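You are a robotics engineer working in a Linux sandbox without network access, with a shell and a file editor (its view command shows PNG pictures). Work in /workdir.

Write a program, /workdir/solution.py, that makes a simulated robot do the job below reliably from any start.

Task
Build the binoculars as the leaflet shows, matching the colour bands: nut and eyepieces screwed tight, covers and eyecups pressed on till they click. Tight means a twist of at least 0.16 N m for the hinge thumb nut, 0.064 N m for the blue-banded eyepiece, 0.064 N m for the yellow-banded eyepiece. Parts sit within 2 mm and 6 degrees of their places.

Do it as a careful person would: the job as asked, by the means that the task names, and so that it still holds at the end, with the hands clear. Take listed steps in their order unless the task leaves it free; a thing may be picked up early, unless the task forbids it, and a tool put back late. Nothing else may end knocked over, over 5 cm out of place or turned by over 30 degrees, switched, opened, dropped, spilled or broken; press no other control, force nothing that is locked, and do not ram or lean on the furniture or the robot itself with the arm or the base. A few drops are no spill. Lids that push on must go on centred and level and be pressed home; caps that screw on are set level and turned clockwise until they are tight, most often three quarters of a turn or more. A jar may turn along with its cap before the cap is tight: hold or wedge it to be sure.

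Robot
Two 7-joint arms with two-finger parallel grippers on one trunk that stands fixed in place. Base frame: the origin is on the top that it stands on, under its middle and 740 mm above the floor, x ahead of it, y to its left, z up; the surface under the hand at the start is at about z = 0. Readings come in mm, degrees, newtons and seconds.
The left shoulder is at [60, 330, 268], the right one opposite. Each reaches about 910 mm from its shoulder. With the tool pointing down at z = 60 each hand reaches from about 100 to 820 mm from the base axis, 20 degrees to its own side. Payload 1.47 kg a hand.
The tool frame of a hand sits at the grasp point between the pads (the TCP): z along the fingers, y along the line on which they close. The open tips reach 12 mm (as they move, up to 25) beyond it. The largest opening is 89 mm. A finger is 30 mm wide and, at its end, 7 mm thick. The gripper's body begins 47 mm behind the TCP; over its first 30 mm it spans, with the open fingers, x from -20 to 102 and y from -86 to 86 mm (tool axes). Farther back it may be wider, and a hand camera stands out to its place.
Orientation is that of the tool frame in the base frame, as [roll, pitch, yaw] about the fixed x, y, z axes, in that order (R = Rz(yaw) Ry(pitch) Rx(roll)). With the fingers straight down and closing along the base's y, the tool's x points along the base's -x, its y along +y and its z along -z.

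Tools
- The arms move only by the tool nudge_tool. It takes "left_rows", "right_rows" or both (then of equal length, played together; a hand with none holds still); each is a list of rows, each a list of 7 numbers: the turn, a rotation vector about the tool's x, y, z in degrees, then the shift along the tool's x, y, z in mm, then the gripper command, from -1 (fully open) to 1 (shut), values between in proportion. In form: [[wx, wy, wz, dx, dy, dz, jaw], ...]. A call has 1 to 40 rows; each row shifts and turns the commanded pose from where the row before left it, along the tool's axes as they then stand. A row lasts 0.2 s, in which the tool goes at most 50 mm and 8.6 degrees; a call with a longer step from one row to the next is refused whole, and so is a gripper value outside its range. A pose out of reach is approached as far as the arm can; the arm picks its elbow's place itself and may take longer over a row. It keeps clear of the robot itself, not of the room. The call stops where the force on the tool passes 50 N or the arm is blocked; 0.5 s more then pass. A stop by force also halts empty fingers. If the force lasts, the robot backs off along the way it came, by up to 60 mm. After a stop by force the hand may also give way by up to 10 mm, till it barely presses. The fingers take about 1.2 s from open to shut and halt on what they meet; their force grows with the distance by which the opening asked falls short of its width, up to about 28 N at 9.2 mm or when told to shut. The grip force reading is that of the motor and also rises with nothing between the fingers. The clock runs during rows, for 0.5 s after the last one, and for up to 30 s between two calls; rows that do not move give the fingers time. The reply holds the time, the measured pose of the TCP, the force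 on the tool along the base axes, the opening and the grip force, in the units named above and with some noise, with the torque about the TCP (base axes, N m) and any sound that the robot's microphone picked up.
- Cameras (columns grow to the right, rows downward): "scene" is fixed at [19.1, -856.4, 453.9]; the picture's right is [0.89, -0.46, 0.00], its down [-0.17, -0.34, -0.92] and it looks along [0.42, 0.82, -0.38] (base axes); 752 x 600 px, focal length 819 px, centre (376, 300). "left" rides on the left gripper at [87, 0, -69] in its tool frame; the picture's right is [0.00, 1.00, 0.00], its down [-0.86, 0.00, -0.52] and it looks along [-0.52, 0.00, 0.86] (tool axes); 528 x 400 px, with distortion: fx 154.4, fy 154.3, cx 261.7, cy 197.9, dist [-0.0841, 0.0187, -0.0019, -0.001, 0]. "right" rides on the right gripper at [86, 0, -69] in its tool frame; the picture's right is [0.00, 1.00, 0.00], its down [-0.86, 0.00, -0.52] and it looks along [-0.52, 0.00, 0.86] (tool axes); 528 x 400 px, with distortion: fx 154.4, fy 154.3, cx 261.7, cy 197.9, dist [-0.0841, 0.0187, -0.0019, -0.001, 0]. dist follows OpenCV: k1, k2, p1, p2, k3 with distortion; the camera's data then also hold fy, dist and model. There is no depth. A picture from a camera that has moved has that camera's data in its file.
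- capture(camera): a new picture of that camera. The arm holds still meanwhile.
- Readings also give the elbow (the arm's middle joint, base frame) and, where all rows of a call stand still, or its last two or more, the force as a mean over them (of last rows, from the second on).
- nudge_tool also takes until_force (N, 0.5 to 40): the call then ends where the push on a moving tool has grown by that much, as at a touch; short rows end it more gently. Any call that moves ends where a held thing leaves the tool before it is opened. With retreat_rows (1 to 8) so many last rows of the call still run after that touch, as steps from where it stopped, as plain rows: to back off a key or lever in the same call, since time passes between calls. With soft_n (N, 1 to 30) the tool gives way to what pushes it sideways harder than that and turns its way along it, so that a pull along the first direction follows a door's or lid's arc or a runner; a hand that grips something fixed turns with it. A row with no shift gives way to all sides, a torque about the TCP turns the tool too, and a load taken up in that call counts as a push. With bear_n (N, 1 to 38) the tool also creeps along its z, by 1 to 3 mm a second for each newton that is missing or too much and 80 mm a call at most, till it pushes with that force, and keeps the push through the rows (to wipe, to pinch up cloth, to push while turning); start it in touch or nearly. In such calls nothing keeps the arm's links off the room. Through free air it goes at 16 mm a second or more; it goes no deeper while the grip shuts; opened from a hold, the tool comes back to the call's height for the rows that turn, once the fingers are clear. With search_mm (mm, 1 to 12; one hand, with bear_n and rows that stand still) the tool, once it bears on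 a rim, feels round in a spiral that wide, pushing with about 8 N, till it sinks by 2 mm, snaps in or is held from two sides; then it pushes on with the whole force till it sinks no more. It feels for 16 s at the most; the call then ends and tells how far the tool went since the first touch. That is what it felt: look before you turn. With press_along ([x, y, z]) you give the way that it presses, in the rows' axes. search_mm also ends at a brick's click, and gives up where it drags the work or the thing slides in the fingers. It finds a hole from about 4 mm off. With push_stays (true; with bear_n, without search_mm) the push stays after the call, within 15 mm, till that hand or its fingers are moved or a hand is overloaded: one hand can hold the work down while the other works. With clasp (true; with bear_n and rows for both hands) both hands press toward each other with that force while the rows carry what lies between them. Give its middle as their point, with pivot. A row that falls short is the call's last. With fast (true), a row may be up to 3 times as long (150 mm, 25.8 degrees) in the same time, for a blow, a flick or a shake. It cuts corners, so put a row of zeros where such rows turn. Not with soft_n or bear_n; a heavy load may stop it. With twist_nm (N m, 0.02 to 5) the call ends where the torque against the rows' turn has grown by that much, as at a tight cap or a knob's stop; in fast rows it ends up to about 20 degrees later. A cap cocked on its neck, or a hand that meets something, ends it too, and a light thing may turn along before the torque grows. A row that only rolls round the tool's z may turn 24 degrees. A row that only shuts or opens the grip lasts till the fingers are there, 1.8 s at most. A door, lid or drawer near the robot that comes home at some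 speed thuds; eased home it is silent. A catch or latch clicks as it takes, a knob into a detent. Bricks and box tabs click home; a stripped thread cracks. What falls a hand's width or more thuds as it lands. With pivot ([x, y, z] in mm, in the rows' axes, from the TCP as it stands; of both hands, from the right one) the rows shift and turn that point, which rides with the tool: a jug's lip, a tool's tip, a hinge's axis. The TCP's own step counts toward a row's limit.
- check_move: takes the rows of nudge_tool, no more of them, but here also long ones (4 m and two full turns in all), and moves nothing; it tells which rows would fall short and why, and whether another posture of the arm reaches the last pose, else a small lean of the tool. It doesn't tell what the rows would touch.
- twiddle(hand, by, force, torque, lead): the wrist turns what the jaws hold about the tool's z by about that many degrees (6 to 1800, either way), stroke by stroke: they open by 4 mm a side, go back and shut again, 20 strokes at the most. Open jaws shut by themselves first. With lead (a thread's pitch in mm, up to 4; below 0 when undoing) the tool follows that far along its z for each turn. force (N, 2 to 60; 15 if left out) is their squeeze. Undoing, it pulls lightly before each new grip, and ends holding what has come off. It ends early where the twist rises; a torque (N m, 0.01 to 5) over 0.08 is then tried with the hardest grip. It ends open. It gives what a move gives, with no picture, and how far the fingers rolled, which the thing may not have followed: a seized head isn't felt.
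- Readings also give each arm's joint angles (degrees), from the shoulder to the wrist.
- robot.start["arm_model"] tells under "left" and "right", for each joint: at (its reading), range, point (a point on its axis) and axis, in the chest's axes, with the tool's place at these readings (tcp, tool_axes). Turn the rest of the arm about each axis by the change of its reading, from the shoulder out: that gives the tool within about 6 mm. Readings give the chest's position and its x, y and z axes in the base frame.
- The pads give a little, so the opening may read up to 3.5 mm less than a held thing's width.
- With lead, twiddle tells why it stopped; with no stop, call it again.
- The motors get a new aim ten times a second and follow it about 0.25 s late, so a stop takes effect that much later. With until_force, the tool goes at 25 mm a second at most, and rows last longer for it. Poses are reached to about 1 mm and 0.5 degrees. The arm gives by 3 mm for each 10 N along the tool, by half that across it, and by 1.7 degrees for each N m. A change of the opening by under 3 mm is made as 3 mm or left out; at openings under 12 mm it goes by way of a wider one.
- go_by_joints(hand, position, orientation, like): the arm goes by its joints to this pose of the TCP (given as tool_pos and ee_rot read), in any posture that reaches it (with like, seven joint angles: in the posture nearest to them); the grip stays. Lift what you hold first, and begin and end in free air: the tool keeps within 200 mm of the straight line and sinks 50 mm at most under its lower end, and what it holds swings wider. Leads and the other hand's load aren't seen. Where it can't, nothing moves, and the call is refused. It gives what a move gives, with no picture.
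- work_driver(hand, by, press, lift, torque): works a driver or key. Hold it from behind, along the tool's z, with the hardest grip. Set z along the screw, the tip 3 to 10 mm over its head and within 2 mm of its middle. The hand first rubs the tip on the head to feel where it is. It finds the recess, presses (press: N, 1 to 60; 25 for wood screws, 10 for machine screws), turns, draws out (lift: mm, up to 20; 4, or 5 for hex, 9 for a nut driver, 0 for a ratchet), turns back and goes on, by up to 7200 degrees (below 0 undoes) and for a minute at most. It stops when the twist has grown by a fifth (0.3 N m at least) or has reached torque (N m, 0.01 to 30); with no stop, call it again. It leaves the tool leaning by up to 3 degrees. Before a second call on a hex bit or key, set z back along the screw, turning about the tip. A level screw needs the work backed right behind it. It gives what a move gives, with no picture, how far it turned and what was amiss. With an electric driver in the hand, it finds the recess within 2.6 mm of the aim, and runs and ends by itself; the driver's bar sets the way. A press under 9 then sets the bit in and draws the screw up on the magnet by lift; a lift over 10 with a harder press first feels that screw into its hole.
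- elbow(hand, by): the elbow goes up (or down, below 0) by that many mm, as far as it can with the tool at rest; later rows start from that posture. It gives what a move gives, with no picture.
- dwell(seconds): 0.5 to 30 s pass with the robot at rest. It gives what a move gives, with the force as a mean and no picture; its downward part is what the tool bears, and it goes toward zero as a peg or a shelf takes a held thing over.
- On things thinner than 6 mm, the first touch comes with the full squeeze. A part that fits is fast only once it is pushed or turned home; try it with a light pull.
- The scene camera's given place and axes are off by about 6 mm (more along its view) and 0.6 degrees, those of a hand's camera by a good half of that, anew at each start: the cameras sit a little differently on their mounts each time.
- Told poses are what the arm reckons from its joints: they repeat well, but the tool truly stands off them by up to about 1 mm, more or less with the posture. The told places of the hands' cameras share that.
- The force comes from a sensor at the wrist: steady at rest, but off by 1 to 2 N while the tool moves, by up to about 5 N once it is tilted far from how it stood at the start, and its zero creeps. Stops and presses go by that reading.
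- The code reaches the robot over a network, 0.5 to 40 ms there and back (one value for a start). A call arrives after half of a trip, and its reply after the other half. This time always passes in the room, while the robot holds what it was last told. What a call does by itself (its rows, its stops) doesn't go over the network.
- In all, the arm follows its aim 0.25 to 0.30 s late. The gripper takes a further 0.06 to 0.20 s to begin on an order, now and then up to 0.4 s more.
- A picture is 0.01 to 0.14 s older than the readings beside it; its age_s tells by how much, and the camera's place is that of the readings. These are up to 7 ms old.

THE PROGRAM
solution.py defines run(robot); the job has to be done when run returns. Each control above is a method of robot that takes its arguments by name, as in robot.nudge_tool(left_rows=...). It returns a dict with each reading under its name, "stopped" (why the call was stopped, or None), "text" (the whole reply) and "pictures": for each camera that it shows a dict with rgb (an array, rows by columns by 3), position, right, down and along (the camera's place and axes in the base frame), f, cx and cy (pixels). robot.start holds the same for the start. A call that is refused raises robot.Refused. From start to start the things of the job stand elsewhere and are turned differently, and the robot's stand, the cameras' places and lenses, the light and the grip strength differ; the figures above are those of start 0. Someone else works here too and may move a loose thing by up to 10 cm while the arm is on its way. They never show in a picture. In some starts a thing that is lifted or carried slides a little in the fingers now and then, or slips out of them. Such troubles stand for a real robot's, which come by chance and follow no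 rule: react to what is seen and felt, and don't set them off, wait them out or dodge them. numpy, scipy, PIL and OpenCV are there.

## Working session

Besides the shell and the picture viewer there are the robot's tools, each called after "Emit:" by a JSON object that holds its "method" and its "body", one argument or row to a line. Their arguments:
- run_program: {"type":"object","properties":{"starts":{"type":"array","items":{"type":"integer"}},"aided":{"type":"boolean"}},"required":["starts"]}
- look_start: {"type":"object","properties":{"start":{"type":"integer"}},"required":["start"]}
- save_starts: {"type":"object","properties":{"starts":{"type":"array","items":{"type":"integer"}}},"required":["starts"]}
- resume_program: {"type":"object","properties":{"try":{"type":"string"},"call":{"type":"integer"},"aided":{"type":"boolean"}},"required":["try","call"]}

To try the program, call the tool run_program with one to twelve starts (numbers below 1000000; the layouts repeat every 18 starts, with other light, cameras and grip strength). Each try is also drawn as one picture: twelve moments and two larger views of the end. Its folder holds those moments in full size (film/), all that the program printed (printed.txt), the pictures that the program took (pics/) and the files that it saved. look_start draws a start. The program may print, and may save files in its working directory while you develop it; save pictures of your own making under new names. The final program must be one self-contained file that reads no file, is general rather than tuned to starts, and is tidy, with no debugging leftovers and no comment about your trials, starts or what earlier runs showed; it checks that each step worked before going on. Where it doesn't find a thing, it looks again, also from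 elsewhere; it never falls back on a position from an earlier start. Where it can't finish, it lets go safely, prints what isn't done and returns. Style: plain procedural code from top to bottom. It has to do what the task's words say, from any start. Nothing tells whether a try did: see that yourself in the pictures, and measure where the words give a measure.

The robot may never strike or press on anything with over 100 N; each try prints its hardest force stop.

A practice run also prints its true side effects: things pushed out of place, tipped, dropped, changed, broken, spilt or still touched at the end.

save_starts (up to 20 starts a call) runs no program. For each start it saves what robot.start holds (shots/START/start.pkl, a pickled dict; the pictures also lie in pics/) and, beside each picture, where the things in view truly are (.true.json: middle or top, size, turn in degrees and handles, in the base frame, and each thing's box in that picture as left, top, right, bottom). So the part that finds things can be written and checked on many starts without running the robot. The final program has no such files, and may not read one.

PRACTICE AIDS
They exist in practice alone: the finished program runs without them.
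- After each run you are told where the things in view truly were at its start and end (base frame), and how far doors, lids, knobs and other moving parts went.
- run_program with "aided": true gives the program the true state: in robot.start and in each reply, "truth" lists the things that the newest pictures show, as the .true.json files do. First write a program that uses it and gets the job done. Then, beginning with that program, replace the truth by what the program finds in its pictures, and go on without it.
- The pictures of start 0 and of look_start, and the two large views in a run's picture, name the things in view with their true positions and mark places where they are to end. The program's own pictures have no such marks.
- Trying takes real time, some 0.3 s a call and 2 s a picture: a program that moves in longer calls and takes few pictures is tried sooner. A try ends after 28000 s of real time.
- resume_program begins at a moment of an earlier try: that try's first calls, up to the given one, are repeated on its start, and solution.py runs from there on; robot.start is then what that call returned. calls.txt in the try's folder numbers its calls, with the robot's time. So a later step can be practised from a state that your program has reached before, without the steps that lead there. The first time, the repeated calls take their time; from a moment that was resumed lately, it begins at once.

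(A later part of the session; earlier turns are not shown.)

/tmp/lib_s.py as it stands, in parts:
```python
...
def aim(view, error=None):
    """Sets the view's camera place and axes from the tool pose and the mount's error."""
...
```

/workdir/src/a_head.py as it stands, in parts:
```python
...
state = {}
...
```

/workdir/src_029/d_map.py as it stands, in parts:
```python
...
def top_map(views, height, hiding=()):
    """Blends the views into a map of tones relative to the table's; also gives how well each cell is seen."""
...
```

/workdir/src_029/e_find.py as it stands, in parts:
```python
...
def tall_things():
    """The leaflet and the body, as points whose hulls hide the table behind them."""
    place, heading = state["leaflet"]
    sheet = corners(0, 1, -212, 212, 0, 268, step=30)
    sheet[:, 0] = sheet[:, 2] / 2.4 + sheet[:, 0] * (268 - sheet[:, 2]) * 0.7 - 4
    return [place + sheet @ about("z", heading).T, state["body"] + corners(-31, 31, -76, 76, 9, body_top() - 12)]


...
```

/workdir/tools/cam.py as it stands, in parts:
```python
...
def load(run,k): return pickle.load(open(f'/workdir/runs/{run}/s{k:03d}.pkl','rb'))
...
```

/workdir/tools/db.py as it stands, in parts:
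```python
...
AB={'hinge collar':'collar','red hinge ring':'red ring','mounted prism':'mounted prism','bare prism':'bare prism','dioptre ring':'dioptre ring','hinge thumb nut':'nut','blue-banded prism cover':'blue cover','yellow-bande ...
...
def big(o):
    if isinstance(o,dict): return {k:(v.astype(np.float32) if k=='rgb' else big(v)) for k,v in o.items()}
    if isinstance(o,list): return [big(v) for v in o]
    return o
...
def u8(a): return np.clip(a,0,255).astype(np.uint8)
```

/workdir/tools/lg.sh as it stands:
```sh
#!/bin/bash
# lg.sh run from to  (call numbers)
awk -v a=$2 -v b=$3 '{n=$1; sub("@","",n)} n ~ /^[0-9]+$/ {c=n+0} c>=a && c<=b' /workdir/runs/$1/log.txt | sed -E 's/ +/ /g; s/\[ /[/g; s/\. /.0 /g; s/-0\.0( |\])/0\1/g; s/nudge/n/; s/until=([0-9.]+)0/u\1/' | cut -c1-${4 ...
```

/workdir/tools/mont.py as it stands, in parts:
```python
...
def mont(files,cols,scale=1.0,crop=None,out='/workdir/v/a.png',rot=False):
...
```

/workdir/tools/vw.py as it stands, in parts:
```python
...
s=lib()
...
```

```bash
cd /workdir && tools/lg.sh 029_start0 625 696 130 | grep -v SHORT | sed -E 's/STOP.*/STOP/' | cut -c1-125 | tail -62; tools/lg.sh 029_start1 165 182 130 | sed -E 's/STOP.*/STOP/'; grep -h measured runs/029*/log.txt | sed -E 's/.*<([a-z ]+) \[.*sup([0-9.]+)(.*)>/\1\3:\2/' | python3 -c "
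import sys,collections
d=collections.defaultdict(list)
for l in sys.stdin: k,v=l.strip().split(':'); d[k].append(float(v))
import numpy as np
for k,v in d.items(): print(k,len(v),np.percentile(v,[0,10,50,100]).round(2))"
```

```text
 636 1022s r n1 [304.9 -14.2 167.7] [128.7 0.2 0.1] F [-0.3 0.2 0.3] M [-0.07, -0.04, 0.03] gap 23.5 
 637 1023s r n1 [304.9 -14.2 167.6] [126.4 0.2 0.1] F [-0.1 0.4 0.3] M [-0.03, 0.02, 0.03] gap 23.5 
 638 1024s r n1 [304.9 -14.2 167.6] [124.5 0.2 0.1] F [-0.3 0.2 0.5] M [0.02, 0.01, 0.02] gap 23.5 
 639 1025s r n1 [304.9 -14.2 167.5] [122.8 0.2 0.1] F [-0.3 0.3 0.8] M [-0.04, -0.02, 0.02] gap 23.5 
 640 1025s r n1 [304.9 -14.2 167.5] [120.6 0.2 0.1] F [0.0 0.2 0.6] M [-0.06, -0.02, 0.02] gap 23.5 
 641 1026s r n1 [304.9 -14.2 167.4] [118.6 0.2 0.1] F [-0.2 0.1 0.9] M [-0.04, -0.02, 0.03] gap 23.5 
 642 1027s r n1 [304.9 -14.2 167.4] [116.6 0.2 0.1] F [0.0 0.1 1.1] M [-0.03, 0.0, 0.03] gap 23.5 
 643 1028s r n1 [304.8 -14.2 167.3] [114.7 0.2 0.1] F [0.1 0.2 0.8] M [-0.02, 0.01, 0.02] gap 23.5 
 644 1028s r n1 [304.8 -14.2 167.3] [112.5 0.2 0.1] F [0.0 1.1 -2.4] M [-0.06, -0.02, 0.03] gap 23.5 
 645 1029s r n1 [304.9 -14.3 167.3] [110.6 0.2 0.0 ] F [0.0 0.7 -2.8] M [-0.05, -0.05, 0.03] gap 23.5 
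 646 1031s r n7 twist=0.03 [305.2 -13.6 166.3] [68.5 0.1 0.2] F [-0.1 0.5 -2.6] M [0.0, -0.07, 0.03] gap 23.5 
 647 1032s r n1 [305.4 -13.6 167.2] [68.5 0.1 0.2] F [-0.6 0.4 0.7] M [-0.07, -0.08, 0.01] gap 32.5 
 648 1035s r n13 [305.7 -13.8 167.5] [-13.3 -0.1 0.2] F [-0.6 0.4 1.0 ] M [-0.05, -0.09, 0.01] gap 32.5 
 649 1036s r n1 [304.4 -13.9 165.8] [-13.6 -0.1 0.1] F [-0.1 0.5 0.4] M [-0.08, -0.02, 0.02] gap 32.5 
 650 1037s r n1 [304.5 -13.6 166.7] [-13.1 -0.2 -0.3] F [-0.3 0.2 0.8] M [-0.03, -0.04, 0.01] gap 32.5 
 651 1038s r n1 [304.5 -13.5 166.7] [-13.1 -0.2 -0.3] F [-0.1 0.6 0.7] M [-0.02, -0.03, 0.01] gap 24.1 
 652 1046s r n40 twist=0.03 [304.8 -13.8 164.1] [-116.4 0.1 -0.1] F [0.0 -0.2 0.2] M [-0.04, -0.02, 0.01] gap 24.1 STOP
 653 1046s r n1 [304.8 -13.8 164.0 ] [-118.4 0.1 -0.1] F [0.1 0.2 0.5] M [-0.08, -0.03, 0.02] gap 24.1 
 654 1047s r n1 [304.9 -13.8 164.0 ] [-120.7 0 -0.1] F [0.4 0.8 0.7] M [-0.1, 0.05, 0.02] gap 24.1 
 655 1048s r n1 [305.0 -13.8 163.9] [-122.7 0 -0.1] F [-0.1 0.5 0.9] M [-0.04, -0.02, 0.03] gap 24.1 
 656 1048s r n1 [305.1 -13.9 163.9] [-124.6 0 -0.2] F [0.3 0.1 0.9] M [0.01, 0.02, 0.03] gap 24.1 
 657 1049s r n1 [305.1 -13.8 163.8] [-126.6 0.1 -0.2] F [0.3 0.4 1.0 ] M [-0.06, 0.01, 0.03] gap 24.1 
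 658 1050s r n1 [305.1 -13.9 163.8] [-128.8 0.1 -0.2] F [0.2 0.2 0.6] M [-0.06, -0.01, 0.03] gap 24.1 
 659 1051s r n1 [305.2 -13.9 163.8] [-130.5 0.1 -0.2] F [0.2 0.1 0.0 ] M [-0.05, 0.0, 0.03] gap 24.1 
 660 1052s r n1 [305.2 -13.9 163.7] [-132.5 0.1 -0.2] F [-0.1 0.1 0.6] M [-0.05, -0.05, 0.02] gap 24.1 
 661 1052s r n1 [305.2 -13.9 163.6] [-134.8 0.1 -0.2] F [-0.2 0.6 0.4] M [-0.11, -0.07, 0.03] gap 24.1 
 662 1054s r n1 [305.2 -13.9 163.6] [-136.7 0.1 -0.2] F [0.0 0.4 0.6] M [-0.05, -0.02, 0.03] gap 24.1 
 663 1058s r n25 twist=0.03 [306.1 -13.6 162.1] [154.1 0.3 -0.3] F [-0.2 0.6 0.7] M [-0.11, -0.05, 0.01] gap 23.5 STOP
 664 1058s r n1 [306.1 -13.5 162.0 ] [152.2 0.2 -0.3] F [-0.2 0.2 0.4] M [-0.02, -0.07, 0.03] gap 23.5 
 665 1059s r n1 [306.1 -13.6 162.0 ] [150.0 0.2 -0.3] F [-0.1 0.5 0.6] M [-0.04, -0.02, 0.04] gap 23.5 
 666 1060s r n1 [306.0 -13.6 162.0 ] [148.0 0.2 -0.3] F [-0.3 0.1 0.9] M [-0.01, -0.05, 0.03] gap 23.5 
 667 1061s r n1 [306.0 -13.6 161.9] [145.9 0.2 -0.3] F [-0.5 0.5 0.2] M [-0.08, -0.08, 0.03] gap 23.5 
 668 1061s r n1 [306.1 -13.6 161.9] [143.9 0.2 -0.3] F [0.1 0.4 0.4] M [-0.06, 0.02, 0.04] gap 23.5 
 669 1062s r n1 [306.1 -13.7 161.9] [141.9 0.2 -0.3] F [0.0 0.2 0.2] M [-0.04, -0.01, 0.03] gap 23.5 
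 670 1063s r n1 [305.9 -13.6 161.7] [140.0 0.2 -0.3] F [0.1 0.3 0.5] M [-0.04, -0.01, 0.04] gap 23.5 
 671 1064s r n1 [306.0 -13.6 161.7] [138.1 0.2 -0.3] F [-0.4 0.2 0.5] M [-0.01, -0.07, 0.04] gap 23.5 
 672 1064s r n1 [306.0 -13.7 161.7] [135.9 0.2 -0.3] F [0.1 0.5 0.4] M [-0.03, 0.02, 0.03] gap 23.5 
 673 1065s r n1 [306.0 -13.7 161.6] [133.9 0.2 -0.3] F [0.1 0.3 0.6] M [-0.02, 0.01, 0.04] gap 23.5 
 674 1068s r n12 twist=0.03 [306.1 -14.0 160.2] [61.9 0.1 0.1] F [-0.4 -0.6 0.7] M [-0.18, 0.09, 0.0] gap 23.5 
 675 1070s r n1 [306.0 -14.0 160.1] [61.9 0.1 0.2] F [0.0 0.3 0.5] M [-0.05, 0.01, 0.02] gap 32.5 
 676 1073s r n13 [306.3 -14.2 160.3] [-21.2 -0.2 0.5] F [-0.1 0.6 0.6] M [-0.11, -0.01, 0.01] gap 32.5 
 677 1074s r n1 [304.3 -13.0 160.6] [-21.4 0.2 -0.3] F [-0.2 0.0 0.9] M [-0.02, -0.03, 0.01] gap 32.5 
 678 1075s r n1 [304.7 -14.2 160.4] [-21.4 -0.3 -0.2] F [0.0 0.4 1.0 ] M [-0.07, -0.01, 0.02] gap 32.5 
 679 1076s r n1 [305.0 -13.8 160.4] [-20.9 0.3 0.5] F [-0.3 0.9 0.8] M [-0.14, -0.05, 0.01] gap 32.5 
 680 1077s r n1 [304.7 -13.6 159.3] [-20.9 0.3 0.5] F [0.0 1.6 0.7] M [-0.08, -0.02, 0.02] gap 24.1 
 681 1083s r n40 twist=0.03 [304.6 -13.7 156.8] [-123.3 0 0.3] F [-0.5 1.1 0.7] M [-0.17, -0.11, 0.0] gap 24.1 STOP
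 682 1084s r n1 [304.6 -13.6 156.8] [-124.8 0 0.3] F [-0.4 1.0 0.5] M [-0.11, -0.07, 0.04] gap 24.1 
 683 1085s r n1 [304.6 -13.5 156.7] [-126.9 0 0.4] F [0.1 0.5 1.0 ] M [-0.06, 0.0, 0.05] gap 24.1 
 684 1086s r n1 [304.6 -13.5 156.7] [-128.8 0 0.4] F [0.4 0.4 1.0 ] M [-0.07, 0.02, 0.06] gap 24.1 
 685 1086s r n1 [304.7 -13.5 156.6] [-130.9 0 0.4] F [-0.1 0.6 0.6] M [-0.08, -0.08, 0.07] gap 24.1 
 686 1088s r n1 [304.9 -13.6 156.6] [-132.8 -0.1 0.5] F [0.3 0.4 0.6] M [-0.06, -0.12, 0.09] gap 24.1 
 687 1088s r n1 [305.1 -14.0 157.0 ] [-134.7 0 0.2] F [0.6 -0.6 0.4] M [-0.12, -0.18, 0.11] gap 24.1 
@687 1088s screw_tight <right seat blue eyepiece [220.8 140.2] -19 spec[210 0 0 22 0] c0.4 held[-0.2 0.1 46.8]> 0.02 -> True 
 688 1090s r n1 [304.7 -14.1 157.3] [-135.1 -0.1 0.2] F [-0.1 0.4 0.2] M [-0.07, 0.0, 0.01] gap 35.6 
 689 1092s r n5 [304.9 -13.3 212.6] [-135.0 -0.2 0.2] F [-0.5 0.5 0.5] M [-0.09, -0.06, 0.01] gap 35.6 
 690 1094s r n8 [304.9 -14.0 195.5] [-179.9 0.2 0.0 ] F [-0.2 0.6 0.7] M [-0.1, -0.02, 0.02] gap 35.6 
 691 1095s r n1 [304.8 -14.0 195.4] [-179.9 0.2 0.0 ] F [-0.3 0.6 0.6] M [-0.11, -0.03, 0.02] gap 13.7 
 692 1096s r n1 [304.8 -14.4 190.1] [-179.9 0.2 0.0 ] F [-0.4 -0.2 0.7] M [0.01, -0.04, 0.01] gap 13.7 
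 693 1097s r n1 [305.0 -13.3 191.3] [-179.9 -0.2 0.2] F [-0.3 0.5 0.4] M [-0.08, -0.04, 0.02] gap 13.7 
 694 1098s r n1 [304.5 -14.2 190.1] [179.6 -0.4 -0.2] F [-0.3 0.5 0.4] M [-0.08, -0.03, 0.02] gap 13.7 
 695 1098s r n1 [305.9 -13.9 190.8] [-179.9 0.2 0.0 ] F [-0.2 0.6 0.6] M [-0.1, -0.03, 0.01] gap 13.7 
 696 1101s r n9 u4.0 [304.8 -14.0 174.7] [-179.9 0.3 0.0 ] F [-0.2 0.8 0.8] M [-0.13, -0.02, 0.02] gap 13.7 
 165 332s l n1 [316.9 -0.8 131.8] [71.2 -0.1 0.1] F [0.3 -0.1 0.2] M [0.0, 0.02, 0.0] gap 32.5 
 166 332s l n1 [315.8 -0.4 130.4] [71.2 -0.1 0.1] F [0.1 -0.2 0.3] M [0.02, -0.01, 0.01] gap 32.5 
 167 333s l n1 [315.8 -0.6 130.5] [71.7 0.4 0.0 ] F [0.2 0.1 -0.1] M [-0.01, 0.01, 0.01] gap 32.5 
 168 334s l n1 [317.3 0.1 131.5] [71.8 -0.1 0.1] F [0.1 -0.1 0.1] M [0.01, -0.01, 0.01] gap 32.5 
 169 335s l n1 [317.1 0.2 131.4] [71.8 -0.1 0.1] F [-0.8 0.4 0.5] M [0.01, -0.08, 0.0] gap 23.9 
 170 342s l n22 twist=0.07 [316.6 0.3 130.6] [-138.8 0.3 -0.2] F [-0.7 -0.9 0.3] M [0.02, 0.01, -0.06] gap 23.9 STOP
 171 342s l n1 [316.6 0.4 130.4] [-140.5 0.2 -0.3] F [-0.9 -0.3 0.2] M [0.0, -0.02, 0.1] gap 23.9 
 172 343s l n1 [316.5 0.4 130.3] [-142.3 0.2 -0.2] F [-0.8 -0.2 0.0 ] M [0.03, -0.04, 0.11] gap 23.9 
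 173 344s l n1 [316.4 0.3 130.3] [-144.4 0.2 -0.2] F [-1.0 0.2 0.4] M [0.02, -0.06, 0.17] gap 23.9 
 174 345s l n1 [316.4 0.3 130.3] [-146.3 0.2 -0.2] F [-0.6 0.0 0.3] M [0.03, 0.0, 0.17] gap 23.9 
 175 345s l n1 [316.3 0.3 130.3] [-148.2 0.2 -0.2] F [-0.5 0.1 0.4] M [0.01, 0.0, 0.26] gap 23.9 
@175 345s screw_tight <left seat nut [298.3 -173.8] 0 spec[15.0 0.0 0.0 2.5 0.0 ] c0.4 held[0.1 -0.1 28.3]> 0.01 -> True cpu0
 176 346s l n1 [316.3 0.3 130.3] [-148.8 0.2 -0.2] F [0.1 -0.2 0.1] M [0.01, -0.01, 0.01] gap 35.5 
 177 348s l n5 [317.4 1.3 186.3] [-148.8 0.2 -0.1] F [0.4 0.1 -0.1] M [-0.01, 0.02, 0.0] gap 35.5 
 178 349s l n3 [316.1 -0.9 160.3] [-149.8 -0.1 0 ] F [0.3 -0.1 0.1] M [0.01, 0.02, 0.01] gap 35.5 
 179 351s l n1 [316.1 -0.8 160.2] [-149.8 0 0 ] F [0.0 -0.2 0.1] M [0.01, -0.03, 0.01] gap 13.7 
 180 351s l n1 [315.9 0.1 154.9] [-149.8 -0.1 -0.1] F [-0.1 -0.4 0.7] M [0.05, -0.04, 0.02] gap 13.7 
 181 354s l n8 u4.0 [315.2 -0.4 138.6] [-150.3 -0.1 -0.1] F [0.2 0.0 0.1] M [0.0, 0.01, 0.01] gap 13.7 
 182 356s l n8 u2.5 [316.1 0.4 135.0 ] [-150.3 0 -0.1] F [-0.3 0.2 0.7] M [-0.01, -0.04, 0.01] gap 13.7 STOP
@182 356s touch_top left [316.1 0 110.1] range(0, 360, 30) 14 -> -0.07 cpu0
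@182 356s fasten <left seat nut [298.3 -173.8] 0 spec[15.0 0.0 0.0 2.5 0.0 ] c0.4 held[0.1 -0.1 28.3]> [0.0 0.0 103.3] 0.01 -> Tru
@182 356s fit_held <left seat nut [298.3 -173.8] 0 spec[15.0 0.0 0.0 2.5 0.0 ] c0.4 held[0.1 -0.1 28.3]> [0.0 0.0 103.3] 105 -> Tr
@182 356s do_step nut [0.0 0.0 103.3] 105 -> True cpu1
collar 12 [0.57 0.6  0.64 0.83]
red ring 12 [0.59 0.62 0.64 0.68]
nut 12 [0.43 0.44 0.48 0.65]
mounted prism 34 [0.41 0.46 0.51 0.63]
bare prism 48 [0.21 0.24 0.29 0.41]
blue cover lying 22 [0.34 0.48 0.52 0.63]
blue cover 12 [0.47 0.5  0.6  0.69]
yellow cover lying 16 [0.34 0.36 0.54 0.63]
yellow cover 18 [0.5  0.51 0.52 0.61]
blue eyepiece lying 10 [0.63 0.66 0.7  0.73]
blue eyepiece 12 [0.48 0.54 0.64 0.72]
yellow eyepiece lying 24 [0.64 0.64 0.65 0.73]
yellow eyepiece 36 [0.47 0.5  0.6  0.68]
```

```bash
cd /workdir && cat > tools/sv.py <<'EOF'
from vw import *
def survey(run,first):
    fs=[f for f in sorted(glob.glob(f'/workdir/runs/{run}/view*.pkl')) if int(f[-8:-4])>=first][:14]
    st=sorted(f for f in glob.glob(f'/workdir/runs/{run}/state*.pk'))
    st=[f for f in st if int(f[-7:-3])<=first][-1:] or st[:1]
    s.state.clear(); s.state.update(big(pickle.load(open(st[0],'rb'))))
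    V=[s.aim(big(pickle.load(open(f,'rb')))) for f in fs]
    T={}
    for v in V:
        for t in v['truth'] or []:
            if t['name'] in AB: T[(t['name'],round(t['centre'][0]/25),round(t['centre'][1]/25))]=t
    return V,list(T.values())
def show(tone):
    l,a,b=tone[...,0],tone[...,1],tone[...,2]
    M=np.linalg.inv(np.float32([[1/3,1,.5],[1/3,-1,.5],[1/3,0,-1]]))
    return u8(np.exp(tone@M)*130-10)[::-1,::-1]
def patch(tone,xy,h=32,Z=4):
    i,j=int((xy[0]+40)/2),int((xy[1]+640)/2)
    return cv2.resize(show(np.pad(tone,((h,h),(h,h),(0,0)))[i:i+2*h,j:j+2*h]),None,fx=Z,fy=Z,interpolation=cv2.INTER_CUBIC)
EOF
cd tools && python3 - <<'EOF'
from sv import *
ims=[]
for run,first,xy in (('029_start6',1008,(222,-224)),('029_start6',1056,(225,-233)),('029_start1',400,(430,470)),('029_start1',400,(365,-356))):
    V,T=survey(run,first)
    for h in (46,58):
        tone=s.top_map(V,h,s.tall_things())[0]; ims.append(patch(tone,xy))
mont(ims,4)
EOF
```

```text
(no output)
```

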